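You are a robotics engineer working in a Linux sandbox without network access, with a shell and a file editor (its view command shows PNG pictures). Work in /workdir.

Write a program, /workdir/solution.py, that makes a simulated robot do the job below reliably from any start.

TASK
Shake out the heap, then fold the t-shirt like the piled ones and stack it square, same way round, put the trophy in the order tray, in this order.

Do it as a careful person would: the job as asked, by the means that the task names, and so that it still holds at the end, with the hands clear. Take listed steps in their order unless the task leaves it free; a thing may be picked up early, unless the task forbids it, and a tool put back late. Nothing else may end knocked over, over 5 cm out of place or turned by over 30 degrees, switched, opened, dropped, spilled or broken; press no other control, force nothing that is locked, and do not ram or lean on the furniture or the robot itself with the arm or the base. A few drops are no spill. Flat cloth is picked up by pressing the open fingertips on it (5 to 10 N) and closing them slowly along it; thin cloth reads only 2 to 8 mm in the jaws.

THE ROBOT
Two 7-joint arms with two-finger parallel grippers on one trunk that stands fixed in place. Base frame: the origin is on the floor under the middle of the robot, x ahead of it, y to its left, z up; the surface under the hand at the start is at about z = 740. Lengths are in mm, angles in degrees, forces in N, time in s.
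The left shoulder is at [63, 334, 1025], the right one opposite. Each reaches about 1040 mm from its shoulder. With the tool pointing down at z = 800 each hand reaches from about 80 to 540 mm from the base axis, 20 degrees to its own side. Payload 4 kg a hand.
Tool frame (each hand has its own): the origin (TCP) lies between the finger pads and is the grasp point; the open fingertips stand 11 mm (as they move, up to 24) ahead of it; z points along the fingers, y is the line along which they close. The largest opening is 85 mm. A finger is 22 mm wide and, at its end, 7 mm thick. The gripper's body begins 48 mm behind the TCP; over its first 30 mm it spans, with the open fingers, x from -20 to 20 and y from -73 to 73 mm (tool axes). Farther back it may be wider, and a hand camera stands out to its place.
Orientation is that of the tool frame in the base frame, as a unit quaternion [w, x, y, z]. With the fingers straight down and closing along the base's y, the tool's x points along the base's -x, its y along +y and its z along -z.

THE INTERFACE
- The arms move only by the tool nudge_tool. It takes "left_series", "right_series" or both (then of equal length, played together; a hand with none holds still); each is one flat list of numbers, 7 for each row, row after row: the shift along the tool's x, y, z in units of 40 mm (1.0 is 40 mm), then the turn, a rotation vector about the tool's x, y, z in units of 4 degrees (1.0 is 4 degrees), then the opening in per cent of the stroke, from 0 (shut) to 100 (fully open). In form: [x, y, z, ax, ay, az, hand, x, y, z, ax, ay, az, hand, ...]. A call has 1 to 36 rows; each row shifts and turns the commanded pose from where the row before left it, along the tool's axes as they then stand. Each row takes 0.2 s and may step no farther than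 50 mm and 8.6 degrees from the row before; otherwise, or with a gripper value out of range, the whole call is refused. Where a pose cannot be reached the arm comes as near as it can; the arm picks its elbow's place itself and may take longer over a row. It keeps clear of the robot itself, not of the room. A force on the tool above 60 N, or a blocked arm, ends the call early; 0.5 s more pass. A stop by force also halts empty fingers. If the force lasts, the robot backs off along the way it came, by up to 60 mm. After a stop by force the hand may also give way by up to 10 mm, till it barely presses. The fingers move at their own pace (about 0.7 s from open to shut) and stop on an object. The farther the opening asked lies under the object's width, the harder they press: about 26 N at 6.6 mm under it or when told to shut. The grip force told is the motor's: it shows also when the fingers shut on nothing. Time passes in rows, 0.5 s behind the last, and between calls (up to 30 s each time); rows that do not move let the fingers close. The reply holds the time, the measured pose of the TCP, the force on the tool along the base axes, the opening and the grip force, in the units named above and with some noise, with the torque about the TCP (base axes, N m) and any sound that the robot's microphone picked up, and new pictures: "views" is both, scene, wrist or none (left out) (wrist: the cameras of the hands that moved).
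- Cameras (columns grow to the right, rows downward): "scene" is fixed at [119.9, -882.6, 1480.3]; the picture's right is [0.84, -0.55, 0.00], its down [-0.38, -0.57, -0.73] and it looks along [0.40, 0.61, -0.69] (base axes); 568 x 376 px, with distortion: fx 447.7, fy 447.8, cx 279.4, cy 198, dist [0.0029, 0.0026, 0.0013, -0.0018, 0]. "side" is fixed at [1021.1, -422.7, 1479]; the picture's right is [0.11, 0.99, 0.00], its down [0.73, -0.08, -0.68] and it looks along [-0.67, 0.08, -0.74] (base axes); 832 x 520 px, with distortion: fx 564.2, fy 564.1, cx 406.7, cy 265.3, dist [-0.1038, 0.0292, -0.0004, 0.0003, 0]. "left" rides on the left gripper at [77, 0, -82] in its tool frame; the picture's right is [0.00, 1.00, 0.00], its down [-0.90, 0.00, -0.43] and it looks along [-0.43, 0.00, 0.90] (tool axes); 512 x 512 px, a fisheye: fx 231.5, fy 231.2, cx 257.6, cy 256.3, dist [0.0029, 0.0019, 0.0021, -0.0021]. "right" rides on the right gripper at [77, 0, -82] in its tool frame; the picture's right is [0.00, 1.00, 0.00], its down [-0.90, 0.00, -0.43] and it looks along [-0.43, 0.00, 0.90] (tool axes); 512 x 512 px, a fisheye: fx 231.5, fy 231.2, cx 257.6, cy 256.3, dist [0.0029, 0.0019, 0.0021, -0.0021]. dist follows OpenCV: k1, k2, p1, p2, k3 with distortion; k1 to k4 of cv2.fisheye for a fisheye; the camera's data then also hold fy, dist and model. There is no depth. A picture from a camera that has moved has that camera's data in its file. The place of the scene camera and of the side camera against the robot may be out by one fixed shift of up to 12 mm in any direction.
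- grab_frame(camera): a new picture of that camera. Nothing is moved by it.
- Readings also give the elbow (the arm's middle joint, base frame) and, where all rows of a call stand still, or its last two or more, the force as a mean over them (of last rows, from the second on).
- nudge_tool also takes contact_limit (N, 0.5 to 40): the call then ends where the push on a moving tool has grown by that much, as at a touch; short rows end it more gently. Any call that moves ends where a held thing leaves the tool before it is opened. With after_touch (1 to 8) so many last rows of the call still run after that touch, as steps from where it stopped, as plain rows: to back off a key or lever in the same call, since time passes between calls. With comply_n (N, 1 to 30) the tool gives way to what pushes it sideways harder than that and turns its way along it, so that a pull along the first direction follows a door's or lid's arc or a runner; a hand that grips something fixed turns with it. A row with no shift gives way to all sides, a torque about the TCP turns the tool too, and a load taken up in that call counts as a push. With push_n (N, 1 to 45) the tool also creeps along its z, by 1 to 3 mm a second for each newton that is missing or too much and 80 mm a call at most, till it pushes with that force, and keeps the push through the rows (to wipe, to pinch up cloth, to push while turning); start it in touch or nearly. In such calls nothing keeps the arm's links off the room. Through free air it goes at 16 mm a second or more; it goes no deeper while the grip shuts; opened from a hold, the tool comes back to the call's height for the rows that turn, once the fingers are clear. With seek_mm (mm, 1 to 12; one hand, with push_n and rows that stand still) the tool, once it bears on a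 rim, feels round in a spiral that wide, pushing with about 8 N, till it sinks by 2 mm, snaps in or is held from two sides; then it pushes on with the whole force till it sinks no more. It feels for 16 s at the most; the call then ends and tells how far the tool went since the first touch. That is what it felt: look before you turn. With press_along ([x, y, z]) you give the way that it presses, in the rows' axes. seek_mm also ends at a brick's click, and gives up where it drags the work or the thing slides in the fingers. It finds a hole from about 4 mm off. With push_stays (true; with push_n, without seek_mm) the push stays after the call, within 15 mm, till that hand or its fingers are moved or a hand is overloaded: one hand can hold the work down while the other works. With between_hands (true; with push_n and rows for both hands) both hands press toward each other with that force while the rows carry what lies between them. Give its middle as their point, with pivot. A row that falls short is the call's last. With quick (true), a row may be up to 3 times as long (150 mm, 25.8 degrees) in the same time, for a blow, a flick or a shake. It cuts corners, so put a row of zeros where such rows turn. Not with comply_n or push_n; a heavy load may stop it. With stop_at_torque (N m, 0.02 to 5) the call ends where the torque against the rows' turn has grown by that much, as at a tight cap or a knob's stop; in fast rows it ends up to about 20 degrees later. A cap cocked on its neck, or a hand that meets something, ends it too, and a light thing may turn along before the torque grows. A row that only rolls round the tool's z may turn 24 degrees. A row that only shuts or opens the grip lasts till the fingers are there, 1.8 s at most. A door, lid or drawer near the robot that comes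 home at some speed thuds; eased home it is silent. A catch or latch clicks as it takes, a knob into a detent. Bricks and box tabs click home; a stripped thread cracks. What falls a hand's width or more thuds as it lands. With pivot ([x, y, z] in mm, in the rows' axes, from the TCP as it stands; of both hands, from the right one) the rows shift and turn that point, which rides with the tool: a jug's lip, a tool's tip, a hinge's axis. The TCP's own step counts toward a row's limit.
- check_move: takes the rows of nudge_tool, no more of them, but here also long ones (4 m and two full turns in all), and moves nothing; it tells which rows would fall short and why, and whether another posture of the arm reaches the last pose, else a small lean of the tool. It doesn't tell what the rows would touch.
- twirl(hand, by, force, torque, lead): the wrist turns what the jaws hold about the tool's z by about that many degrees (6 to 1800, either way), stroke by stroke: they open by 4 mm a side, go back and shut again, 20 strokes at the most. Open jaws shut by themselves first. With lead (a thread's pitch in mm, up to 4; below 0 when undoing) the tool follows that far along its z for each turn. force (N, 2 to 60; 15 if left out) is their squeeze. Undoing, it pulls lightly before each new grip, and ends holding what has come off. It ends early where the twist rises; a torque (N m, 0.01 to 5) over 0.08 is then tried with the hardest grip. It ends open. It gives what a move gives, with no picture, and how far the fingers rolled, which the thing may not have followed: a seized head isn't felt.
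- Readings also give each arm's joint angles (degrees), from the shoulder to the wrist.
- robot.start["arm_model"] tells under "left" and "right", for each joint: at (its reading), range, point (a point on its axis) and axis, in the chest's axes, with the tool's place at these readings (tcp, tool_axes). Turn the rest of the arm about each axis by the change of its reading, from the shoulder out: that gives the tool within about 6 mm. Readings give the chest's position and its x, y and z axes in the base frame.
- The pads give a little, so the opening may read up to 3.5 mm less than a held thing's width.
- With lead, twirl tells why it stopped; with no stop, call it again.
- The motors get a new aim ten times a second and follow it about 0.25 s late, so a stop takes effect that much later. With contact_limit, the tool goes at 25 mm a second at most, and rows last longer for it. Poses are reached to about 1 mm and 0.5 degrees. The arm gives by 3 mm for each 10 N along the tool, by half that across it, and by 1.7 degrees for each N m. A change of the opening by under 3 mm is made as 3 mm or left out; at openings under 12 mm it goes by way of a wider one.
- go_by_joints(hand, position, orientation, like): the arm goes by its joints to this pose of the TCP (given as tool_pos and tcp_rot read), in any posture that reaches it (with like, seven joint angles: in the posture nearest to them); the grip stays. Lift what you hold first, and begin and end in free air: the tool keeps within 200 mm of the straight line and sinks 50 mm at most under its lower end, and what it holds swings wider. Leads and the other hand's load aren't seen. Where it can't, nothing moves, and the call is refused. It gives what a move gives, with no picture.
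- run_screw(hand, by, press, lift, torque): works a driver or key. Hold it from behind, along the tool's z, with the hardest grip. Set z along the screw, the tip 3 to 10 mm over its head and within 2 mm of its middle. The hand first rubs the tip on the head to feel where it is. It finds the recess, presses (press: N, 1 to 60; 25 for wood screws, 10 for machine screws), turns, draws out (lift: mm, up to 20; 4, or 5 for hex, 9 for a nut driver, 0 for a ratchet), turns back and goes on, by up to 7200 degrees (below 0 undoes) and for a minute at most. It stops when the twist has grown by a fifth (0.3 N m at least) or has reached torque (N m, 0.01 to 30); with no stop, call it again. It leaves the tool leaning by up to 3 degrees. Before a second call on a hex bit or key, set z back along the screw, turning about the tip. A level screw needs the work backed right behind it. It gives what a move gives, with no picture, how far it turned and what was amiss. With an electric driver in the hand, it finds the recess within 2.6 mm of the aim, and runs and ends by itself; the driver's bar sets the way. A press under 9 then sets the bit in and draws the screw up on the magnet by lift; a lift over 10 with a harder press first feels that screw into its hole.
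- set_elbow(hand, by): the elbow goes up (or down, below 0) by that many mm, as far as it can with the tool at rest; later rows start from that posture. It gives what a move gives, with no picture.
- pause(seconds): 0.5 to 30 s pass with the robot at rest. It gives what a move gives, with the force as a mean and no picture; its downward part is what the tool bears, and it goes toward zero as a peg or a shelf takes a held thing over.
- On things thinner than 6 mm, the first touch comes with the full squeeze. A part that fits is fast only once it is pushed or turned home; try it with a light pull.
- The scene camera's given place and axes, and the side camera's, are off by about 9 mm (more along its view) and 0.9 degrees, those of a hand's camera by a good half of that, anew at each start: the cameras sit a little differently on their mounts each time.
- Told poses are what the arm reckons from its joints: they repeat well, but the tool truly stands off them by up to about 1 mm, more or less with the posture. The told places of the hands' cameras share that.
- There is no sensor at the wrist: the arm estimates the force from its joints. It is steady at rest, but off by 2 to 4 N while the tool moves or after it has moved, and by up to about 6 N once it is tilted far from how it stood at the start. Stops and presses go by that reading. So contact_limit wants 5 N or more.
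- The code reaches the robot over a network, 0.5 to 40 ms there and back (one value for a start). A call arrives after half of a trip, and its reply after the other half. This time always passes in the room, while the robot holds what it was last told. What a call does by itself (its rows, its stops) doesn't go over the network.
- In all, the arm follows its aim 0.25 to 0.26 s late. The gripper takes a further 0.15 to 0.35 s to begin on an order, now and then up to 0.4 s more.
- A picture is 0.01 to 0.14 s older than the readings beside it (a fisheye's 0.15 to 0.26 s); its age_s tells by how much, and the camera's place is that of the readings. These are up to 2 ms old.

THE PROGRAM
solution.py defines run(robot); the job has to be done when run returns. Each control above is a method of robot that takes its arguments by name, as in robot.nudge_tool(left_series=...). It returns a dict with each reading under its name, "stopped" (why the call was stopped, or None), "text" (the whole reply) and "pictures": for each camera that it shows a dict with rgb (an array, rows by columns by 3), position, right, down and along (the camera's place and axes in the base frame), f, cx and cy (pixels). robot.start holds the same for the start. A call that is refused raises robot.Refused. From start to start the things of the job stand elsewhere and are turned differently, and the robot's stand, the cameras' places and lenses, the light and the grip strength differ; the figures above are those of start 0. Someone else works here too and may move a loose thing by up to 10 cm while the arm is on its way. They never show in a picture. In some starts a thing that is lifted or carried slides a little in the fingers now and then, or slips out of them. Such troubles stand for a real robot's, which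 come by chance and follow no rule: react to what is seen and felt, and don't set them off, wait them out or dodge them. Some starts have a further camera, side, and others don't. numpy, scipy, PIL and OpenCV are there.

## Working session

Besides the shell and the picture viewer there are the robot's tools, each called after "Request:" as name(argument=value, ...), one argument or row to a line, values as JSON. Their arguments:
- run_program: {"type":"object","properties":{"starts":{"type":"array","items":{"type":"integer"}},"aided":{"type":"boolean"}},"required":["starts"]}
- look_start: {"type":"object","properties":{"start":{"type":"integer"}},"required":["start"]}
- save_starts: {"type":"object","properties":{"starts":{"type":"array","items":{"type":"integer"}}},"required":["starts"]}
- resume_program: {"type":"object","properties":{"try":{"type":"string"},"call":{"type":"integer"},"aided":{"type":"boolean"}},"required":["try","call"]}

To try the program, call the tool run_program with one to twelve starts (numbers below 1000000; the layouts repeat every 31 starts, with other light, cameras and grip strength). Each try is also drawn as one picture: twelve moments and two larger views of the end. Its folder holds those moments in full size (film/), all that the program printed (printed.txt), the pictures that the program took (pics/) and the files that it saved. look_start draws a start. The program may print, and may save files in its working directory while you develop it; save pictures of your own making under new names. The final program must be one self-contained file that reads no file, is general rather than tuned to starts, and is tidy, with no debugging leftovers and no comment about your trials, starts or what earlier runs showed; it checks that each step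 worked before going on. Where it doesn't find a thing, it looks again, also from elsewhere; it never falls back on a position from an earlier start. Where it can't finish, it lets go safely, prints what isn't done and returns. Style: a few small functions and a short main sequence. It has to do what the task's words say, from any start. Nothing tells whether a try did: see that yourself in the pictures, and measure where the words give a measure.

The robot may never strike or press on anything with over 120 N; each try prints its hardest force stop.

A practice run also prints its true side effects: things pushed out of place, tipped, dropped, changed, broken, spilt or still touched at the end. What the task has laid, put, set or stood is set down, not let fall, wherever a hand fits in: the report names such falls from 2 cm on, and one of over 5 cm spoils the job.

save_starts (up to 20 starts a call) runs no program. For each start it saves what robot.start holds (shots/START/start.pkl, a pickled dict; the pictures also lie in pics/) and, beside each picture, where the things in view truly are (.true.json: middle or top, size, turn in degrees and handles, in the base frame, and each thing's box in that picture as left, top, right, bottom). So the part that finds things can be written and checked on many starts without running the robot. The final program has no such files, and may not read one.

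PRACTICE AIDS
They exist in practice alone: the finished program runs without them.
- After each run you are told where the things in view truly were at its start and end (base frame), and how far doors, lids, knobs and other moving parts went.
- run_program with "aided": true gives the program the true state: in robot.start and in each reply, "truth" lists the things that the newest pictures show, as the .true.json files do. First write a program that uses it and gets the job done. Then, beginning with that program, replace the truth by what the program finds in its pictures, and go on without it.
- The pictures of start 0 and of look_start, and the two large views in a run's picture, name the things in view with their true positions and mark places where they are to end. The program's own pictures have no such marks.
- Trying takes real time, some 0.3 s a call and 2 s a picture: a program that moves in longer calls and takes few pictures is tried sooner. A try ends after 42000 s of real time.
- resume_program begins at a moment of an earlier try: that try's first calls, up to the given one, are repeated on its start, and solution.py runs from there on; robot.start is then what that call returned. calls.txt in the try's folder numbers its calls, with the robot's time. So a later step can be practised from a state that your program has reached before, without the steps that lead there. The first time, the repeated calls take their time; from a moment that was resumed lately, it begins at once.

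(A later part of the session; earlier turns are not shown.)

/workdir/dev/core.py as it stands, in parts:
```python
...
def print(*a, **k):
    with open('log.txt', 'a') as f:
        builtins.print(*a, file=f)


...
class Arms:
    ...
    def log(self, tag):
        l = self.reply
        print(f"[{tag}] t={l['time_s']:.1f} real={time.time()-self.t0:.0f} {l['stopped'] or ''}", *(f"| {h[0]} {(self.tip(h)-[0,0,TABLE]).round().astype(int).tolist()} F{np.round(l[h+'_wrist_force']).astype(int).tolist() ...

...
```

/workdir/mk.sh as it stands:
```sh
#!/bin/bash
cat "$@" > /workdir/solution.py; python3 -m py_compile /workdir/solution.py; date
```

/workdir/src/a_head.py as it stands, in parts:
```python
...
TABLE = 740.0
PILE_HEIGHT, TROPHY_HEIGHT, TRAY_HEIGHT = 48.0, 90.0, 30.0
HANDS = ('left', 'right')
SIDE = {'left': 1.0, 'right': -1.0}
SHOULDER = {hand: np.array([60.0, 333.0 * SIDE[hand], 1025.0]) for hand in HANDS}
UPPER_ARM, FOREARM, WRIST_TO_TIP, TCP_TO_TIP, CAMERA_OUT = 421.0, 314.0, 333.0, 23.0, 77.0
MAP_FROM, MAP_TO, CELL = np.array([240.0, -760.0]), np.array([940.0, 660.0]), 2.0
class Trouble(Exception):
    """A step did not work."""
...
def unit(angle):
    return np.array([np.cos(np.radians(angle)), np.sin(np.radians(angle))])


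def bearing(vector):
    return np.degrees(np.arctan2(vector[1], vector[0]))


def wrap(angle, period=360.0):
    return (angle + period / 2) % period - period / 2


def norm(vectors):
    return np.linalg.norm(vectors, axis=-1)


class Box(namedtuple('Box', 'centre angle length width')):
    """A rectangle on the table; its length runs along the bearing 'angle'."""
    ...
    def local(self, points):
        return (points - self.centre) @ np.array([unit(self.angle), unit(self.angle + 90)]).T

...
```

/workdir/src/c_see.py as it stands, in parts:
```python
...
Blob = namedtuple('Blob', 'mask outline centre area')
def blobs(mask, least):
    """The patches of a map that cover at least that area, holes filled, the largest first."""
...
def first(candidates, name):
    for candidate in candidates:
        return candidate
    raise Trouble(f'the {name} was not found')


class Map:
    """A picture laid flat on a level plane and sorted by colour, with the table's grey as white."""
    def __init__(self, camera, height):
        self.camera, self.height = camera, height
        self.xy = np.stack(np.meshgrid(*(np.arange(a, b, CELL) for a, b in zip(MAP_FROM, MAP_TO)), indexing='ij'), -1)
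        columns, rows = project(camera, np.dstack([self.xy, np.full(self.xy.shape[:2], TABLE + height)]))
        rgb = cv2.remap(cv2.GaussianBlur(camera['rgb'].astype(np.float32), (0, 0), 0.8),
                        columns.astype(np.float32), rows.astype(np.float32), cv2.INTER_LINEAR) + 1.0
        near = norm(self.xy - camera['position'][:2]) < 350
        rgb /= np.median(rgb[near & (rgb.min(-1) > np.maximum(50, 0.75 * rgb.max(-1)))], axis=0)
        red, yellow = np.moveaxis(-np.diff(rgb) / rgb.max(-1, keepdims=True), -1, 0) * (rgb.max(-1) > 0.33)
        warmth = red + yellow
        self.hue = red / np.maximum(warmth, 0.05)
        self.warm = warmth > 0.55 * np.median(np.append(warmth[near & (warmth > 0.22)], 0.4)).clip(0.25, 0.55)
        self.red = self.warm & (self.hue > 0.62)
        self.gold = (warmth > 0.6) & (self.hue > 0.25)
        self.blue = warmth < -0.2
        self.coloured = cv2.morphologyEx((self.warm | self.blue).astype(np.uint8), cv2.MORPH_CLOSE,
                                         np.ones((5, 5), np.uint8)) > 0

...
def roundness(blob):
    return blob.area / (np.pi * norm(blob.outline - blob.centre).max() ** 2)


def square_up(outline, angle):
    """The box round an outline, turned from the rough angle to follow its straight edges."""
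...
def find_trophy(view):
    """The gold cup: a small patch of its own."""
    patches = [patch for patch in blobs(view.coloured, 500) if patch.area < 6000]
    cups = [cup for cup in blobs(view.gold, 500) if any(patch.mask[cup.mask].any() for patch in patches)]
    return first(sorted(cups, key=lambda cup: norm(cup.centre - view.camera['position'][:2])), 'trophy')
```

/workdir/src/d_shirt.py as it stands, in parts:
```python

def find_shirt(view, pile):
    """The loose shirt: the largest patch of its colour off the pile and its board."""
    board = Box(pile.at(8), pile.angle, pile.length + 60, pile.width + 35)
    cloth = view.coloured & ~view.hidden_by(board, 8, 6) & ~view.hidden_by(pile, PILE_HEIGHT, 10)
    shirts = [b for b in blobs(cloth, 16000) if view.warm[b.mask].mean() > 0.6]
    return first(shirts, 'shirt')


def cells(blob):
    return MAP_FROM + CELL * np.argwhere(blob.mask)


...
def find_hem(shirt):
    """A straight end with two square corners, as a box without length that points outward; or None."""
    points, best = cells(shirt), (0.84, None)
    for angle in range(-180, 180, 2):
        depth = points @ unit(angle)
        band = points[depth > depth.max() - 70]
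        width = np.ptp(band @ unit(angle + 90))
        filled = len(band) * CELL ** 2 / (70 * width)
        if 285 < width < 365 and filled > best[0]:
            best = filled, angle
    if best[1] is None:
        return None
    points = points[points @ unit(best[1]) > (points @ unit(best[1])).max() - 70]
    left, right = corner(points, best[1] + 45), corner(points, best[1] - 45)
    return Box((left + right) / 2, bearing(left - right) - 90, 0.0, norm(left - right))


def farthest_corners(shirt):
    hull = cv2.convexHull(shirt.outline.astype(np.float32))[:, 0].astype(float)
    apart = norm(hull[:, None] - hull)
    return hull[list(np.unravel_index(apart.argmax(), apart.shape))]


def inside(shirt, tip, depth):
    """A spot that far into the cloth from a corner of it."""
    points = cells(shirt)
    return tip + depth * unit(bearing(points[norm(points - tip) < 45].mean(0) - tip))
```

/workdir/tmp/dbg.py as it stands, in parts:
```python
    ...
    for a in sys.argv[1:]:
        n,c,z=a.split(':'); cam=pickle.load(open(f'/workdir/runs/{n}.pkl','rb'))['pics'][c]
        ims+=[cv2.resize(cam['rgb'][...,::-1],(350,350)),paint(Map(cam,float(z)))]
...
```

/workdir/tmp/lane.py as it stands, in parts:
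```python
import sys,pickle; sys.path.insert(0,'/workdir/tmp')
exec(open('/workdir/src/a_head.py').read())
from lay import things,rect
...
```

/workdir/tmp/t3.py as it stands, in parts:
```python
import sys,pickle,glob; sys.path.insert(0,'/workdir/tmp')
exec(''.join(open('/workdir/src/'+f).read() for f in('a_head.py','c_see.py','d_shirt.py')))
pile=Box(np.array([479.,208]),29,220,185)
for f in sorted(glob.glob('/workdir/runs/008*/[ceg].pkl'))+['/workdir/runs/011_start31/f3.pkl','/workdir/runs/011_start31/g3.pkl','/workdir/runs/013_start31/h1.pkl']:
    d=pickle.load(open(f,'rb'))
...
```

```bash
cd /workdir; python3 - <<'E'
import re
s=open('src/d_shirt.py').read()
s=s.replace("(0.84, None)","(0.88, None)").replace("285 < width < 365","300 < width < 360")
open('src/d_shirt.py','w').write(s)
E
cat > src/b_arms.py <<'E'

# ---------------------------------------------------------------- moving

def aim(xy=None, z=None, yaw=None, lean=None, grip=None):
    """A goal for a hand's fingertips: [x, y, z, yaw, lean x, lean y, opening]; what is left out stays."""
    keep = np.nan
    return np.array([*((keep, keep) if xy is None else xy), keep if z is None else TABLE + z,
                     keep if yaw is None else yaw, *((keep, keep) if lean is None else lean),
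                     keep if grip is None else grip], float)


def abreast(centre, z, span, angle, turns=None, vee=0.0):
    """Goals for both hands, side by side as seen along the bearing 'angle', their tips leant together."""
    out = {hand: SIDE[hand] * unit(angle + 90) for hand in HANDS}
    return {hand: aim(centre + out[hand] * span / 2, z, turns and angle + turns[hand], -vee * out[hand])
            for hand in HANDS}


def frame(yaw, lean):
    """Tool axes: turned by yaw about the vertical, then with the fingertips leant along 'lean'."""
    tilt = Rotation.from_rotvec([lean[1], -lean[0], 0.0], degrees=True)
    return (tilt * Rotation.from_euler('z', yaw, degrees=True)).as_matrix() @ np.diag([-1.0, 1.0, -1.0])


def outward(hand, place):
    return bearing(place[:2] - SHOULDER[hand][:2])


def reach_lean(hand, tip, lean):
    """The lean nearest to the wanted one with which the arm is neither overstretched nor cramped."""
    for _ in range(90):
        along = frame(0.0, lean)[:, 2]
        arm = tip - WRIST_TO_TIP * along - SHOULDER[hand]
        far = norm(arm)
        up = np.array([0.0, 0.0, 1.0]) - arm * arm[2] / far ** 2
        bend = np.arccos(np.clip((FOREARM ** 2 + far ** 2 - UPPER_ARM ** 2) / (2 * FOREARM * far), -1, 1))
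        forearm = np.cos(bend) * arm / far - np.sin(bend) * up / norm(up)
        if 285 < far < 712 and forearm @ along > np.cos(np.radians(108)):
            break
        lean = lean + unit(outward(hand, tip)) * (1 if far > 285 else -1)
    return lean


def tool_pose(hand, goal):
    yaw = np.clip(goal[3], outward(hand, goal) + 15, outward(hand, goal) + 340)
    axes = frame(yaw, reach_lean(hand, goal[:3], goal[4:6]))
    return goal[:3] - TCP_TO_TIP * axes[:, 2], axes


def easier_yaw(hand, spot, yaw, turn=0.0):
    """Of the two yaws that close the fingers along one line, the one that leaves the wrist room to turn."""
    middle = outward(hand, spot) + 178
    return middle + wrap(yaw - middle + np.clip(turn / 2, -65, 65), 180.0) - np.clip(turn / 2, -65, 65)


class Arms:
    """Moves the fingertips of both hands through goals and takes pictures with the hands' cameras."""

    def __init__(self, robot):
        self.robot, self.reply = robot, robot.start
        self.goal = {hand: self.measured(hand, 100.0) for hand in HANDS}
        self.camera_shift = {hand: np.zeros(3) for hand in HANDS}

    def pose(self, hand):
        return (np.array(self.reply[hand + '_tool_pos'], float),
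                Rotation.from_quat(np.roll(self.reply[hand + '_tcp_rot'], -1)).as_matrix())

    def measured(self, hand, grip):
        tcp, axes = self.pose(hand)
        lean = np.degrees(np.arccos(np.clip(-axes[2, 2], -1, 1))) * unit(bearing(axes[:, 2]))
        yaw = -bearing((frame(0.0, lean).T @ axes)[:, 0])
        tip = tcp + TCP_TO_TIP * axes[:, 2]
        return np.array([*tip, outward(hand, tip) + (yaw - outward(hand, tip)) % 360, *lean, grip])

    def width(self, hand):
        return self.reply[hand + '_gripper_width']

    def holding(self):
        return [hand for hand in HANDS if self.goal[hand][6] < 45 and self.width(hand) > 0.85 * self.goal[hand][6] + 0.6]

    @staticmethod
    def leg(hand, pose, start, end, count):
        """Rows along a straight line of goals, and the pose that they end in."""
        rows, (tcp, axes) = [], pose
        for goal in np.linspace(start, end, count + 1)[1:]:
            next_tcp, next_axes = tool_pose(hand, goal)
            turn = Rotation.from_matrix(axes.T @ next_axes).as_rotvec(degrees=True)
            rows.append([*(axes.T @ (next_tcp - tcp) / 40), *(turn / 4), np.clip(goal[6], 0, 100)])
            tcp, axes = next_tcp, next_axes
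        return rows, (tcp, axes)

    def play(self, rows, **options):
        for start in range(0, len(next(iter(rows.values()))), 36):
            series = {hand + '_series': np.ravel(rows[hand][start:start + 36]).tolist() for hand in rows}
            self.reply = self.robot.nudge_tool(**series, **options)
            if self.reply['stopped']:
                break

    def move(self, *ways, pace=45.0, **options):
        """Go through the ways (each gives goals by hand) at 'pace' mm a row; a touch may end the move."""
        hands = [hand for hand in HANDS if any(hand in way for way in ways)]
        poses, rows, scale = {h: self.pose(h) for h in hands}, {h: [] for h in hands}, 3.0 if pace > 50 else 1.0
        for way in ways:
            ends = {h: np.where(np.isnan(way.get(h, aim())), self.goal[h], way.get(h, aim())) for h in hands}
            least = max(1, *(int(np.ceil(norm((ends[h] - self.goal[h])[:3]) / pace - 1e-6)) for h in hands))
            for count in range(least, least + 60):
                legs = {h: self.leg(h, poses[h], self.goal[h], ends[h], count) for h in hands}
                steps = np.vstack([legs[h][0] for h in hands])
                if norm(steps[:, :3]).max() < 1.24 * scale and norm(steps[:, 3:6]).max() < 2.1 * scale:
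                    break
            for hand in hands:
                rows[hand] += legs[hand][0]
                poses[hand], self.goal[hand] = legs[hand][1], ends[hand]
        self.play(rows, quick=pace > 50, **options)
        if self.reply['stopped'] or any(norm(self.pose(h)[0] - poses[h][0]) > 14 for h in hands):
            self.goal.update({h: self.measured(h, self.goal[h][6]) for h in hands})
            if 'contact_limit' not in options:
                raise Trouble(self.reply['stopped'] or 'an arm fell short')

    def jump(self, hand, goal):
        """Go by the joints to a goal in free air, into a posture with the elbow up."""
        goal = np.append(goal[:6], self.goal[hand][6])
        tcp, axes = tool_pose(hand, goal)
        away, side = outward(hand, goal), SIDE[hand]
        try:
            self.reply = self.robot.go_by_joints(
                hand=hand, position=tcp.tolist(), orientation=np.roll(Rotation.from_matrix(axes).as_quat(), 1).tolist(),
                like=[-side * away, 30.0, 0.0, 75.0, 0.0, 80.0, -side * wrap(goal[3] - away - 180)])
            self.goal[hand] = goal
        except self.robot.Refused:
            self.move({hand: goal})

    def picture(self, hand):
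        self.reply = self.robot.pause(seconds=0.5)
        camera = dict(self.robot.grab_frame(camera=hand)['pictures'][hand])
        camera['position'] = camera['position'] + self.pose(hand)[1] @ self.camera_shift[hand]
        return camera

    def look(self, hand, place, z=330.0, yaw=180.0):
        """A picture from straight above a place."""
        self.jump(hand, aim(place + CAMERA_OUT * unit(yaw), z, yaw, (0, 0)))
        return self.picture(hand)

    def pinch(self, spots, opening, hover=45.0, push=7.0):
        """Come in from each hand's own side, press the open tips on the cloth and shut them."""
        for hand, spot in spots.items():
            self.jump(hand, np.array([spot[0], spot[1] + 100 * SIDE[hand], TABLE + 180, *spot[3:]]))
        above = lambda z: {hand: np.array([*spot[:2], z(spot[2]), *spot[3:6], opening]) for hand, spot in spots.items()}
        self.move(above(lambda z: TABLE + hover), above(lambda z: z + 20), above(lambda z: z + 10), above(lambda z: z))
        self.play({hand: [[0.0] * 6 + [grip] for grip in (opening, opening, opening, 0.0, 0.0)] for hand in spots},
                  push_n=push)
        for hand in spots:
            self.goal[hand][2], self.goal[hand][6] = self.measured(hand, 0.0)[2], 0.0

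    def carry(self, *ways, **options):
        """Move with something in each of the hands named, and make sure that it is still there."""
        if set(ways[0]) <= set(self.holding()):
            self.move(*ways, **options)
        if not set(ways[0]) <= set(self.holding()):
            raise Trouble('a hand was empty')

    def withdraw(self, opening=40.0, back=(0.0, 0.0)):
        """Open the hands that are down at the work, lift them off and take both to their own sides."""
        hands = [hand for hand in HANDS if self.goal[hand][2] < TABLE + 170 or self.goal[hand][6] == 0]
        if hands:
            at = {hand: self.goal[hand][:3] - [0, 0, TABLE] for hand in hands}
            self.move({h: aim(grip=max(opening, self.goal[h][6])) for h in hands})
            self.move({h: aim(at[h][:2] + back, at[h][2] + 12) for h in hands},
                      {h: aim(z=at[h][2] + 75) for h in hands},
                      {h: aim(at[h][:2] + [0, 90 * SIDE[h]], max(180, at[h][2] + 75), grip=100) for h in hands})
E
cat > src/e_steps.py <<'E'


# ---------------------------------------------------------------- finding the things

def search(arms, hand, finder, height, places, z=330.0):
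    """Find a thing from the first of the places that shows it, then look at it from straight above."""
    for place in places:
        try:
            for _ in range(3):
                thing = finder(Map(arms.look(hand, np.asarray(place, float), z), height))
                if norm(thing.centre - place) < 45:
                    break
                place = thing.centre
            return thing
        except Trouble as trouble:
            missed = trouble
    raise missed


def calibrate(arms, hand, finder, height, place):
    """Seen from two opposite sides, a thing that lies still tells how the hand's camera sits."""
    seen = []
    for yaw in (270.0, 90.0) * 3:
        seen.append(finder(Map(arms.look(hand, place, yaw=yaw), height)).centre)
        place = seen[-1]
        if len(seen) > 2 and norm(seen[-1] - seen[-3]) < 3:
            arms.camera_shift[hand] += arms.pose(hand)[1].T @ np.append((seen[-2] - seen[-1]) / 2, 0.0)
            return


class Table:
    """Where the things are, and the lane between them in which the shirt is folded."""

    def __init__(self, arms):
        self.arms = arms
        arms.jump('right', PARK['right'])
        self.pile = self.see_pile([(450, 230), (560, 60), (560, 400)])
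        calibrate(arms, 'left', find_pile, PILE_HEIGHT - 10, self.pile.centre)
        self.pile = self.see_pile([self.pile.centre])
        self.trophy = search(arms, 'right', find_trophy, TROPHY_HEIGHT - 2, RIGHT_VIEWS)
        calibrate(arms, 'right', find_trophy, TROPHY_HEIGHT - 2, self.trophy.centre)
        self.tray = search(arms, 'right', find_tray, TRAY_HEIGHT - 2, RIGHT_VIEWS)
        self.choose_lane()

    def see_pile(self, places):
        return search(self.arms, 'left', find_pile, PILE_HEIGHT - 10, places)

    def choose_lane(self):
        def rim(box, margin):
            corners = box.corners(margin)
            points = np.linspace(corners, np.roll(corners, 1, 0), 20).reshape(-1, 2)
            return points[:, 1], np.where(np.abs(points[:, 0] - COLLAR_X - 135) < 70, 215.0, 168.0)

        left = np.subtract(*rim(self.pile, 18)).min()
        right = max(np.add(*rim(self.tray, 0)).max(), np.add(*rim(Box(self.trophy.centre, 0, 50, 50), 5)).max())
        room = min(25.0, (left - right) / 2)
        self.lane = np.array([COLLAR_X + 222, np.clip(-90.0, right + room, left - room)])
        self.left_end = min(left + 160, self.lane[1] + 150)

    def see_shirt(self, height=6.0):
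        self.arms.jump('right', PARK['right'])
        return search(self.arms, 'left', lambda view: find_shirt(view, self.pile), height,
                      [self.lane, (680, 330), (680, -100)], z=320.0)


# ---------------------------------------------------------------- shaking out

def shake(arms):
    jerks = [{hand: arms.goal[hand] + [0, 0, rise, 0, 0, 0, 0] for hand in HANDS} for rise in (45, 45, -22, -22, 0)]
    arms.carry(*jerks, pace=140.0)


def lay_across(arms, table, span, toward):
    """Lay the hanging shirt down by drawing it across the lane, to the left (1) or to the right (-1)."""
    end = table.left_end - (270 if toward < 0 else 20)
    arms.carry(*(abreast(np.array([table.lane[0], end - toward * rest]), z, span, -90, vee=10)
                 for rest, z in ((320, 430), (320, 310), (300, 260), (190, 130), (80, 45), (0, 14))))


def fetch(arms, table, end):
    """The left hand pulls a corner of the heap round the far side of the pile, toward the right hand."""
    way = unit(bearing([table.pile.corners(18)[:, 0].max() + 60 - end[0], -260.0]))
    arms.pinch({'left': aim(end, 6, 180, (0, 0))}, 40, hover=130)
    arms.carry({'left': aim(end + 30 * way, 70)}, {'left': aim(end + 220 * way, 70)}, {'left': aim(end + 270 * way, 12)})


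def spread(arms, table, shirt):
    """Lift the shirt by two far corners, stretch it between the hands, shake it and lay it down."""
    left, right = (inside(shirt, tip, 24) for tip in farthest_corners(shirt))
    if (left - right) @ unit(70) < 0:
        left, right = right, left
    if norm(right - SHOULDER['right'][:2]) > 850:
        return fetch(arms, table, right)
    angle, span = bearing(left - right) - 90, norm(left - right)
    spots = {'left': left, 'right': right}
    turns = {hand: easier_yaw(hand, spots[hand], angle + 125, -90 - angle) - angle for hand in HANDS}
    arms.pinch({hand: aim(spots[hand], 6, angle + turns[hand], (0, 0)) for hand in HANDS}, 40, hover=130)
    arms.carry({hand: aim(z=120) for hand in HANDS},
               abreast((left + right + table.lane) / 3, 450, span, angle, turns, vee=10),
               *(abreast(table.lane, 450, span, a, turns, vee=10) for a in np.linspace(angle, -90, 4)))
    arms.carry(abreast(table.lane, 450, 480, -90, vee=10), contact_limit=7.0)
    span = norm((arms.goal['left'] - arms.goal['right'])[:2]) - 30
    arms.carry(abreast(table.lane, 400, span, -90, vee=10))
    shake(arms)
    lay_across(arms, table, span, -1)


def hang_by_hem(arms, table, hem, face_up):
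    """Lift the shirt by its hem, shake it, and lay it face down along the lane if the hands can turn so."""
    angle = wrap(hem.angle + 180 * face_up)
    along_lane = abs(angle) < 115
    angle, final = (angle, 0.0) if along_lane else (wrap(angle + 180), -90.0)
    span = hem.width - 40
    spots = abreast(hem.at(-12), 6, span, angle)
    turns = {hand: easier_yaw(hand, spots[hand], angle + 90, final - angle) - angle for hand in HANDS}
    arms.pinch(abreast(hem.at(-12), 6, span, angle, turns), 40)
    arms.carry(abreast(hem.at(-100), 150, span, 0.8 * angle + 0.2 * final, turns),
               abreast(table.lane - [30, 0], 440, span, 0.4 * angle + 0.6 * final, turns),
               abreast(table.lane - [30, 0], 460, span, final, turns))
    shake(arms)
    if along_lane:
        arms.carry(*(abreast(np.array([COLLAR_X + x, table.lane[1]]), z, span, 0.0)
                     for x, z in ((22, 430), (37, 380), (172, 200), (312, 70), (412, 12))))
    else:
        lay_across(arms, table, span, 1)


def shake_out(arms, table):
    """Work the shirt until it lies flat and face down in the lane, its collar toward the robot."""
    for _ in range(10):
        shirt = table.see_shirt()
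        hem = find_hem(shirt)
        if hem and lies_flat(shirt, hem, table.lane):
            return hem.width
        try:
            if hem:
                hang_by_hem(arms, table, hem, shirt.printed > 3000)
            else:
                spread(arms, table, shirt)
        except Trouble:
            put_down(arms, table)
        arms.withdraw()
    raise Trouble('the shirt did not come to lie flat')


def put_down(arms, table):
    """Lay what the hands still hold along the lane."""
    hands = arms.holding()
    if hands and max(arms.goal[hand][2] for hand in hands) > TABLE + 40:
        offset = {hand: 0.0 if len(hands) == 1 else 60.0 * SIDE[hand] for hand in hands}
        clear = {hand: PARK[hand] for hand in HANDS if hand not in hands}
        if clear:
            arms.move(clear)
        arms.move(*({hand: aim(table.lane + [x, offset[hand]], z, lean=(0, 0)) for hand in hands}
                    for x, z in ((170, 450), (150, 380), (0, 180), (-170, 12))))


# ---------------------------------------------------------------- folding

def fold_side(arms, table, side, body_width):
    """Fold the left (1) or right (-1) side in, until nothing of it lies beyond the pile's half width."""
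    near, far = HANDS[::-1] if side > 0 else HANDS
    shirt = table.see_shirt()
    body = square_up(shirt.outline, 0.0)
    along, out = body.local(cells(shirt)).T * [[1], [side]]
    middle = np.percentile(out[along > body.length / 2 - 120], 99.7) - body_width / 2
    collar, u, v = body.at(-body.length / 2, side * middle), unit(body.angle), side * unit(body.angle + 90)
    for _ in range(3):
        along, out = ((cells(shirt) - collar) @ np.array([u, v]).T).T
        spots, arcs = {}, {}
        for hand, place, yaw, lean, crease in (
                (near, 107, 180 + 45 * side, 25 * unit(50 * side), table.pile.width / 2 + 1.5),
                (far, body.length - 24, 180, np.zeros(2), table.pile.width / 2 - 1.5)):
            edge = np.argmax(out - 0.6 * np.abs(along - place))
            if out[edge] > crease + 22:
                start, radius = collar + along[edge] * u + (out[edge] - 10) * v, max(6, out[edge] - 23 - crease)
                spots[hand] = aim(start, 6, yaw, lean)
                arcs[hand] = [aim(start - radius * (1 - np.cos(np.pi * t)) * v,
                                  6 + 10 * t + 0.7 * radius * np.sin(np.pi * t),
                                  180 + (yaw - 180) * (1 - 1.7 * t), lean * (1 - t)) for t in np.linspace(0, 1, 7)[1:]]
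        if not spots:
            return
        arms.pinch(spots, 33)
        if arms.holding() == sorted(spots):
            arms.move(*({hand: arcs[hand][k] for hand in spots} for k in range(6)), pace=30.0)
        arms.withdraw(30)
        shirt = table.see_shirt()
    raise Trouble('a side of the shirt did not fold in')


def see_folded(table, length, height):
    """The folded shirt's box, if it is that long, as wide as the pile, and square."""
    shirt = table.see_shirt(height)
    box = square_up(shirt.outline, 0.0)
    if abs(box.length - length) > 35 or abs(box.width - table.pile.width) > 30 or shirt.area < 0.8 * box.length * box.width:
        raise Trouble('the fold is not square')
    return box


def fold_across(arms, table):
    """Lay the hem on the collar."""
    strip = see_folded(table, 2 * table.pile.length, 12.0)
    span, radius = strip.width - 32, strip.length / 2 - 33
    arms.pinch(abreast(strip.at(strip.length / 2 - 16), 14, span, strip.angle, CAMERAS_OUT, vee=8), 40, push=8.0)
    arms.carry(*(abreast(strip.at(radius * np.cos(t)), 8 + 150 * np.sin(t) + 25 * t / np.pi, span, strip.angle, vee=8)
                 for t in np.radians([20, 45, 70, 95, 120, 145, 165, 178])), pace=35.0)
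    arms.withdraw()


def stack(arms, table):
    """Lift the folded shirt by its fold and draw it onto the pile, so that it turns face up."""
    pile = table.pile = table.see_pile([table.pile.centre, (560, 60), (560, 400)])
    packet = see_folded(table, pile.length, 22.0)
    fold = packet.length / 2
    on = lambda box, along, z: abreast(box.at(along), z, 130, box.angle, CAMERAS_OUT, vee=8)
    arms.pinch(on(packet, fold - 12, 30), 65, hover=70.0, push=10.0)
    arms.carry(on(packet, fold - 50, 110), on(packet, fold - 130, 290), on(pile, 100, PILE_HEIGHT + 230), pace=35.0)
    arms.carry(*(on(pile, along, PILE_HEIGHT + z) for along, z in ((50, 165), (-40, 75), (20 - fold, 18))), pace=25.0)
    arms.withdraw(60, back=-28 * unit(pile.angle))


# ---------------------------------------------------------------- the trophy

def place_trophy(arms, table):
    arms.jump('left', PARK['left'])
    tray = search(arms, 'right', find_tray, TRAY_HEIGHT - 2, [table.tray.centre, *RIGHT_VIEWS])
    place = search(arms, 'right', find_trophy, TROPHY_HEIGHT - 2, [table.trophy.centre, *RIGHT_VIEWS]).centre
    for _ in range(4):
        arms.move({'right': aim(place, TROPHY_HEIGHT + 30, 180, (0, 0), 100)})
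        seen, place = place, find_trophy(Map(arms.picture('right'), TROPHY_HEIGHT - 2)).centre
        if norm(seen - place) < 10:
            break
    arms.move({'right': aim((seen + place) / 2, TROPHY_HEIGHT - 35)}, pace=25.0)
    arms.move({'right': aim(grip=43)})
    arms.carry({'right': aim(z=TROPHY_HEIGHT + 7)}, {'right': aim(tray.centre)}, {'right': aim(z=TROPHY_HEIGHT - 20)})
    arms.move({'right': aim(z=TROPHY_HEIGHT - 45)}, contact_limit=6.0)
    arms.withdraw(100)


def run(robot):
    arms = Arms(robot)
    table = Table(arms)
    body_width = shake_out(arms, table)
    for side in (-1, 1):
        fold_side(arms, table, side, body_width)
    fold_across(arms, table)
    stack(arms, table)
    place_trophy(arms, table)
E
python3 - <<'E'
s=open('/workdir/src/a_head.py').read()
s=s.replace("""MAP_FROM, MAP_TO""","""PARK = {hand: np.array([400.0, 470.0 * SIDE[hand], TABLE + 330, 180.0, 0.0, 0.0, 100.0]) for hand in HANDS}
CAMERAS_OUT = {'left': 270.0, 'right': 90.0}
RIGHT_VIEWS = [(520, -470), (600, -620), (560, -280)]
COLLAR_X = 308.0

MAP_FROM, MAP_TO""",1)
open('/workdir/src/a_head.py','w').write(s)
s=open('/workdir/src/d_shirt.py').read()
s=s.replace('''    shirts = [b for b in blobs(cloth, 16000) if view.warm[b.mask].mean() > 0.6]
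    return first(shirts, 'shirt')
''','''    shirt = first((b for b in blobs(cloth, 16000) if view.warm[b.mask].mean() > 0.6), 'shirt')
    return Shirt(*shirt, view.blue[shirt.mask].sum() * CELL ** 2)
''').replace('''

def find_shirt''','''

Shirt = namedtuple('Shirt', Blob._fields + ('printed',))


def find_shirt''',1)
s=s.replace('''def farthest_corners''','''def lies_flat(shirt, hem, lane):
    """Is the shirt spread out in the lane at its full length, face down and with both sleeves out?"""
    along, across = hem.local(cells(shirt)).T
    body = (along > -370) & (np.abs(across) < hem.width / 2 - 10)
    return (abs(hem.angle) < 10 and norm(hem.at(-220) - lane) < 60 and shirt.printed < 500 and along.min() < -415
            and body.sum() * CELL ** 2 > 0.97 * 370 * (hem.width - 20)
            and min(across.max(), -across.min()) > hem.width / 2 + 15)


def farthest_corners''')
open('/workdir/src/d_shirt.py','w').write(s)
E
cat > dev/log.py <<'E'


# ======== development logging (not part of the final program)
import builtins, pickle, time, traceback
def dlog(*a):
    with open('log.txt', 'a') as f:
        builtins.print(*a, file=f)
np.set_printoptions(precision=0, suppress=True, linewidth=200)
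T0 = time.time()
def _state(self, tag):
    l = self.reply
    dlog(f"[{tag}] t={l['time_s']:.1f} real={time.time()-T0:.0f} {l['stopped'] or ''}", *(f"| {h[0]} {(self.measured(h,0)[:3]-[0,0,TABLE]).round().astype(int).tolist()} F{np.round(l[h+'_wrist_force']).astype(int).tolist()} w{l[h+'_gripper_width']} J{np.round(l[h+'_joint angles']).astype(int).tolist()}".replace(', ', ',') for h in HANDS))
def _wrap_play(f):
    def g(self, rows, **o):
        f(self, rows, **o)
        names = [fr.name for fr in traceback.extract_stack()[:-1] if fr.name not in ('g', 'move', 'carry')]
        _state(self, names[-1] + f' {len(next(iter(rows.values())))}r')
        if 'short' in self.reply['text']: dlog('   TEXT', self.reply['text'][:400].replace('\n', ' / '))
    return g
Arms.play = _wrap_play(Arms.play)
_count = [0]
TRUTH = {}
def _picture(self, hand):
    self.reply = self.robot.pause(seconds=0.5)
    r = self.robot.grab_frame(camera=hand)
    camera = dict(r['pictures'][hand])
    camera['position'] = camera['position'] + self.pose(hand)[1] @ self.camera_shift[hand]
    _count[0] += 1
    pickle.dump({'pics': {hand: camera}, 'truth': r.get('truth') or []}, open(f'p{_count[0]:02d}.pkl', 'wb'))
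    for t in r.get('truth') or []:
        if not (t['name'].startswith('folded') and t['centre'][2] < 765): TRUTH[t['name'].split()[0]] = t
    dlog(f"<p{_count[0]:02d} {hand} t={self.reply['time_s']:.1f} real={time.time()-T0:.0f}>")
    return camera
Arms.picture = _picture
def _trace(name, show=None):
    f = globals()[name]
    def g(*a, **k):
        if not show: dlog('==', name, *[x for x in a if isinstance(x, (int, float, bool, np.floating, np.bool_))])
        try:
            r = f(*a, **k)
        except Exception as e:
            dlog('!!', name, repr(e)[:300]); raise
        if show: dlog('   ', name, show(r))
        return r
    globals()[name] = g
_box = lambda b: b and f'{b.centre} {b.angle:.1f} {b.length:.0f}x{b.width:.0f}'
_tr = lambda k: {x: v for x, v in TRUTH.get(k, {}).items() if x in ('centre', 'top', 'yaw', 'own_corners', 'neck', 'top_z')}
for _n in ('spread', 'fetch', 'hang_by_hem', 'put_down', 'fold_side', 'fold_across', 'stack', 'place_trophy'):
    _trace(_n)
_trace('find_pile', lambda b: f"{_box(b)} {_tr('folded')}")
_trace('find_tray', lambda b: f"{_box(b)} {_tr('order')}")
_trace('find_trophy', lambda b: f"{b.centre} {b.area} {roundness(b):.2f} {_tr('trophy')}")
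_trace('find_shirt', lambda b: f"{b.centre} area {b.area} print {b.printed} box {_box(square_up(b.outline, 0.0))} {_tr('printed')}".replace('.0,', ',').replace('.0]', ']'))
_trace('find_hem', _box)
_trace('lies_flat', str)
_choose = Table.choose_lane
def _choose2(self):
    _choose(self); dlog('lane', self.lane, 'left_end', round(self.left_end), 'shift', self.arms.camera_shift)
Table.choose_lane = _choose2
_run = run
def run(robot):
    jump = robot.go_by_joints
    try:
        _run(robot)
        dlog('END OK')
    except Exception:
        dlog('END EXC', traceback.format_exc()[-900:])
    for hand, place in (('right', TRUTH.get('order', {}).get('top', (560, -430))), ('left', TRUTH.get('folded', {}).get('centre', (480, 200)))):
        try:
            a = Arms(robot); a.reply = robot.pause(seconds=0.5); a.goal = {h: a.measured(h, 100.0) for h in HANDS}
            if min(a.goal[h][2] for h in HANDS) > TABLE + 150: a.look(hand, np.array(place[:2], float), 250.0)
        except Exception as e:
            dlog('final look', repr(e))
E
cat > dev.sh <<'E'
#!/bin/bash
cd /workdir; ./mk.sh src/a_head.py src/b_arms.py src/c_see.py src/d_shirt.py src/e_steps.py dev/log.py "$@"
E
chmod +x dev.sh; ./dev.sh; cat runs/013_start31/printed.txt | head; head -c 1500 runs/011_start31/calls.txt; grep -n "quick" runs/011_start31/calls.txt | head -3
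```

```text
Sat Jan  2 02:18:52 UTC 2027
1 2.8 s nudge_tool
2 4.2 s nudge_tool
3 5.5 s nudge_tool
4 11.8 s nudge_tool
5 14.3 s nudge_tool
6 15.8 s nudge_tool
7 20.3 s nudge_tool
8 21.4 s nudge_tool
9 23.5 s nudge_tool
10 23.5 s grab_frame
11 23.5 s grab_frame
12 23.5 s grab_frame
13 25.8 s nudge_tool
14 27.1 s nudge_tool
15 33.4 s nudge_tool
16 36.4 s nudge_tool
17 37.9 s nudge_tool
18 37.9 s grab_frame
19 37.9 s grab_frame
20 42.4 s nudge_tool
21 43.5 s nudge_tool
22 46.1 s nudge_tool
23 48.6 s nudge_tool
24 49.7 s nudge_tool
25 50.8 s nudge_tool
26 52.9 s nudge_tool
27 55.9 s nudge_tool
28 57.8 s nudge_tool
29 60.4 s nudge_tool
30 60.4 s grab_frame
31 60.4 s grab_frame
32 60.4 s grab_frame
33 60.4 s grab_frame
34 62.8 s nudge_tool
35 65.4 s nudge_tool
36 66.5 s nudge_tool
37 68.6 s nudge_tool
38 71.5 s nudge_tool
39 72.8 s nudge_tool
40 75.1 s nudge_tool
41 75.1 s grab_frame
42 75.1 s grab_frame
43 75.1 s grab_frame
44 75.1 s grab_frame
45 77.8 s nudge_tool
46 79.3 s nudge_tool
47 82.6 s nudge_tool
48 87.5 s nudge_tool
49 87.5 s grab_frame
50 87.5 s grab_frame
51 87.5 s grab_frame
52 92.0 s nudge_tool
53 92.0 s grab_frame
54 92.0 s grab_frame
55 92.0 s grab_frame
56 95.8 s nudge_tool
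57 95.8 s grab_frame
58 95.8 s grab_frame
59 95.8 s grab_frame
60 99.3 s nudge_tool
61 99.3 s grab_frame
62 99.3 s grab_frame
63 99.3 s grab_frame
64 100.6 s nudge_tool
65 102.7 s nudge_tool
66 102.7 s grab_frame
67 102.7 s grab_frame
68 102.7 s grab_frame
69 102.7 s grab_frame
```

```bash
cd /workdir; python3 - <<'E'
s=open('src/b_arms.py').read()
s=s.replace('''    def jump(self''','''    def grip(self, hands, opening):
        self.play({hand: [[0.0] * 6 + [opening]] for hand in hands})
        for hand in hands:
            self.goal[hand][6] = opening

    def jump(self''',1)
s=s.replace("self.move({h: aim(grip=max(opening, self.goal[h][6])) for h in hands})","self.grip(hands, opening)")
open('src/b_arms.py','w').write(s)
s=open('src/e_steps.py').read()
s=s.replace("arms.move({'right': aim(grip=43)})","arms.grip(['right'], 43.0)")
open('src/e_steps.py','w').write(s)
E
cat > tmp/mock.py <<'E'
import pickle,sys,os
os.chdir('/workdir/tmp')
exec(''.join(open('/workdir/src/'+f).read() for f in('a_head.py','b_arms.py','c_see.py','d_shirt.py','e_steps.py')))
np.set_printoptions(precision=0,suppress=True,linewidth=200)
L=lambda n,c='left': pickle.load(open(f'/workdir/runs/{n}.pkl','rb'))['pics'][c]
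class R:
    class Refused(Exception): pass
    def __init__(s):
        s.p={'left':np.array([374.8,-32.9,1013.9]),'right':np.array([407.6,-596.6,1086.5])}; s.a={h:np.diag([-1.,1,-1]) for h in HANDS}; s.g={h:100 for h in HANDS}; s.t=0
        s.start=s.rep()
    def rep(s):
        d={'stopped':None,'time_s':s.t,'text':''}
        for h in HANDS: d[h+'_tool_pos']=list(s.p[h]); d[h+'_tcp_rot']=list(np.roll(Rotation.from_matrix(s.a[h]).as_quat(),1)); d[h+'_gripper_width']=42 if s.g[h]==43 else max(3,s.g[h]*.85)
        return d
    def nudge_tool(s,left_series=None,right_series=None,quick=False,**o):
        import traceback
        for h,r in zip(HANDS,(left_series,right_series)):
            if r is None: continue
            r=np.reshape(r,(-1,7)); assert len(r)<=36; k=3 if quick else 1
            for w in r:
                assert norm(w[:3])*40<=50*k and norm(w[3:6])*4<=8.6*k,w
                s.p[h]=s.p[h]+s.a[h]@w[:3]*40; s.a[h]=s.a[h]@Rotation.from_rotvec(w[3:6]*4,degrees=True).as_matrix(); s.g[h]=w[6]
            n=len(r)
        s.t+=n*.2+.5
        print([f.name for f in traceback.extract_stack() if f.name not in('play','move','carry','nudge_tool')][-1],n,*[A[0].__class__.measured(type('X',(),{'pose':lambda _,h:(s.p[h],s.a[h])})(),h,s.g[h])-[0,0,740,0,0,0,0] for h in HANDS],o or '')
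        return s.rep()
    def go_by_joints(s,hand,position,orientation,like):
        s.p[hand]=np.array(position); s.a[hand]=Rotation.from_quat(np.roll(orientation,-1)).as_matrix(); return s.rep()
    def pause(s,seconds): return s.rep()
    def grab_frame(s,camera): return {'pictures':{camera:L('015_start24/t180','right')}}
S=sys.argv[1] if len(sys.argv)>1 else '24'
shirts=iter([f'015_start{S}/h','008_start31/c','008_start31/e','008_start31/e','011_start31/f3','011_start31/f3','011_start31/g3','011_start31/g3','013_start31/h1'])
def search(arms,hand,finder,height,places,z=330.):
    cam={find_pile:lambda:L(f'015_start{S}/p180'),find_trophy:lambda:L(f'015_start{S}/t90','right'),find_tray:lambda:L(f'015_start{S}/y','right')}.get(finder,lambda:L(next(shirts)))()
    return finder(Map(cam,height))
calibrate=lambda *a:None
A=[]
_i=Arms.__init__
def __init__(s,r): A.append(s); _i(s,r)
Arms.__init__=__init__
r=R(); run(r); print('time',r.t)
E
python3 tmp/mock.py 2>&1 | tail -50 | cut -c1-170
```

```text
pinch 8 [ 454. -116.    6.  159.    0.    0.   40.] [ 566. -283.    6.  159.    0.    0.   40.] 
pinch 5 [ 454. -116.    6.  159.    0.    0.    0.] [ 566. -283.    6.  159.    0.    0.    0.] {'push_n': 7.0}
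spread 30 [ 631. -182.  450.   35.   23.  -30.    0.] [ 429. -182.  450.   37.   10.   -0.    0.] 
spread 4 [ 770. -182.  450.   35.   40.  -36.    0.] [ 290. -182.  450.   48.   10.   -0.    0.] {'contact_limit': 7.0}
spread 2 [ 755. -182.  400.   35.   34.  -33.    0.] [ 305. -182.  400.   47.   10.   -0.    0.] 
shake 5 [ 755. -182.  400.   35.   34.  -33.    0.] [ 305. -182.  400.   47.   10.    0.    0.] 
lay_across 20 [ 755. -302.   14.   35.   28.  -35.    0.] [ 305. -302.   14.   35.   -6.   -2.    0.] 
grip 1 [ 755. -302.   14.   35.   28.  -35.   40.] [ 305. -302.   14.   35.   -6.   -2.   40.] 
withdraw 6 [ 755. -212.  180.   35.   25.  -27.  100.] [ 305. -392.  180.   35.   10.   -0.  100.] 
pinch 7 [652. -56.   6.  89.   0.  -0.  40.] [ 645. -336.    6.   89.    0.    0.   40.] 
pinch 5 [652. -56.   6.  89.   0.  -0.   0.] [ 645. -336.    6.   89.    0.    0.    0.] {'push_n': 7.0}
hang_by_hem 12 [500. -42. 460.  90.  10.  -8.   0.] [ 500. -322.  460.   90.    3.    0.    0.] 
shake 5 [500. -42. 460.  90.  10.  -8.   0.] [ 500. -322.  460.   90.    3.    0.    0.] 
hang_by_hem 19 [720. -42.  12.  90.   8.  -4.   0.] [ 720. -322.   12.   90.    0.    0.    0.] 
grip 1 [720. -42.  12.  90.   8.  -4.  40.] [ 720. -322.   12.   90.    0.    0.   40.] 
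withdraw 6 [720.  48. 180.  90.   7.  -3. 100.] [ 720. -412.  180.   90.    0.   -0.  100.] 
pinch 7 [ 416. -390.    6.  135.   16.  -19.   33.] [ 728. -354.    6.  180.    0.    0.   33.] 
pinch 5 [ 416. -390.    6.  135.   16.  -19.    0.] [ 728. -354.    6.  180.    0.    0.    0.] {'push_n': 7.0}
fold_side 12 [ 416. -228.   16.  211.    0.    0.    0.] [ 728. -259.   16.  180.   -0.    0.    0.] 
grip 1 [ 416. -228.   16.  211.    0.    0.   30.] [ 728. -259.   16.  180.   -0.    0.   30.] 
withdraw 6 [ 416. -138.  180.  212.    0.   -0.  100.] [ 728. -349.  180.  180.   -0.    0.  100.] 
pinch 7 [736. -58.   6. 180.  11.  -7.  33.] [424.  -6.   6. 225.  16.  19.  33.] 
pinch 5 [736. -58.   6. 180.  11.  -7.   0.] [424.  -6.   6. 225.  16.  19.   0.] {'push_n': 7.0}
fold_side 12 [ 733. -144.   16.  180.   17.  -12.    0.] [ 419. -172.   16.  148.    0.   -0.    0.] 
grip 1 [ 733. -144.   16.  180.   17.  -12.   30.] [ 419. -172.   16.  148.    0.   -0.   30.] 
withdraw 6 [733. -54. 180. 180.  15.  -8. 100.] [ 419. -262.  180.  148.    0.    0.  100.] 
pinch 7 [ 742. -127.   14.  271.   13.  -17.   40.] [ 743. -282.   14.   91.   -0.    8.   40.] 
pinch 5 [ 742. -127.   14.  271.   13.  -17.    0.] [ 743. -282.   14.   91.   -0.    8.    0.] {'push_n': 8.0}
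fold_across 20 [ 344. -131.   38.  271.    0.   -8.    0.] [ 345. -286.   38.   91.   -0.    8.    0.] 
grip 1 [ 344. -131.   38.  271.    0.   -8.   40.] [ 345. -286.   38.   91.   -0.    8.   40.] 
withdraw 6 [344. -41. 180. 271.   0.  -8. 100.] [ 345. -376.  180.   91.   -0.    8.  100.] 
pinch 7 [ 526. -142.   30.  267.   -0.   -8.   65.] [ 519. -272.   30.   87.    0.    8.   65.] 
pinch 5 [ 526. -142.   30.  267.   -0.   -8.    0.] [ 519. -272.   30.   87.    0.    8.    0.] {'push_n': 10.0}
stack 23 [601. 279. 278. 282.   2.  -8.   0.] [629. 152. 278. 102.  10.  18.   0.] 
stack 14 [414. 238.  66. 282.   2.  -8.   0.] [443. 111.  66. 102.  -2.   8.   0.] 
grip 1 [414. 238.  66. 282.   2.  -8.  60.] [443. 111.  66. 102.  -2.   8.  60.] 
withdraw 6 [414. 328. 180. 282.   2.  -8. 100.] [443.  21. 180. 102.  -2.   8. 100.] 
place_trophy 13 [400. 470. 330. 180.   0.  -0. 100.] [ 416. -534.  120.  180.    0.   -0.  100.] 
place_trophy 1 [400. 470. 330. 180.   0.  -0. 100.] [ 415. -550.  120.  180.    0.   -0.  100.] 
place_trophy 3 [400. 470. 330. 180.   0.  -0. 100.] [ 415. -550.   55.  180.    0.   -0.  100.] 
grip 1 [400. 470. 330. 180.   0.  -0. 100.] [ 415. -550.   55.  180.    0.   -0.   43.] 
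place_trophy 7 [400. 470. 330. 180.   0.  -0. 100.] [ 589. -610.   70.  180.    0.   -0.   43.] 
place_trophy 1 [400. 470. 330. 180.   0.  -0. 100.] [ 589. -610.   45.  180.    0.   -0.   43.] {'contact_limit': 6.0}
grip 1 [400. 470. 330. 180.   0.  -0. 100.] [ 589. -610.   45.  180.    0.   -0.  100.] 
withdraw 6 [400. 470. 330. 180.   0.  -0. 100.] [ 589. -700.  180.  180.    0.   -0.  100.] 
time 87.70000000000002
```

```bash
cd /workdir; python3 - <<'E'
s=open('src/e_steps.py').read()
s=s.replace("np.array([table.lane[0], end - toward * rest])","np.array([table.lane[0] - 20, end - toward * rest])")
s=s.replace("((320, 430), (320, 310)","((320, 410), (320, 310)")
s=s.replace('''               *(abreast(table.lane, 450, span, a, turns, vee=10) for a in np.linspace(angle, -90, 4)))
    arms.carry(abreast(table.lane, 450, 480, -90, vee=10), contact_limit=7.0)''','''               *(abreast(middle, 450, span, a, turns, vee=10) for a in np.linspace(angle, -90, 4)))
    arms.carry(abreast(middle, 450, 480, -90, vee=10), contact_limit=7.0)''')
s=s.replace("arms.carry(abreast(table.lane, 400, span, -90, vee=10))","arms.carry(abreast(middle, 400, span, -90, vee=10))")
s=s.replace("    spots = {'left': left, 'right': right}\n","    spots, middle = {'left': left, 'right': right}, table.lane - [50, 0]\n")
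s=s.replace("(left + right + table.lane) / 3","(left + right + middle) / 3")
open('src/e_steps.py','w').write(s)
E
python3 tmp/mock.py 2>&1 | head -8 | cut -c1-170; ./dev.sh
```

```text
pinch 8 [ 454. -116.    6.  159.    0.    0.   40.] [ 566. -283.    6.  159.    0.    0.   40.] 
pinch 5 [ 454. -116.    6.  159.    0.    0.    0.] [ 566. -283.    6.  159.    0.    0.    0.] {'push_n': 7.0}
spread 30 [ 581. -182.  450.   35.   18.  -28.    0.] [ 379. -182.  450.   40.   10.   -0.    0.] 
spread 4 [ 720. -182.  450.   35.   33.  -34.    0.] [ 240. -182.  450.   55.   10.   -0.    0.] {'contact_limit': 7.0}
spread 2 [ 705. -182.  400.   35.   28.  -31.    0.] [ 255. -182.  400.   53.   10.   -0.    0.] 
shake 5 [ 705. -182.  400.   35.   28.  -31.    0.] [ 255. -182.  400.   53.   10.   -0.    0.] 
lay_across 20 [ 735. -302.   14.   35.   25.  -33.    0.] [ 285. -302.   14.   35.   -9.   -3.    0.] 
grip 1 [ 735. -302.   14.   35.   25.  -33.   40.] [ 285. -302.   14.   35.   -9.   -3.   40.] 
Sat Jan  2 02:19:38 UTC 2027
```

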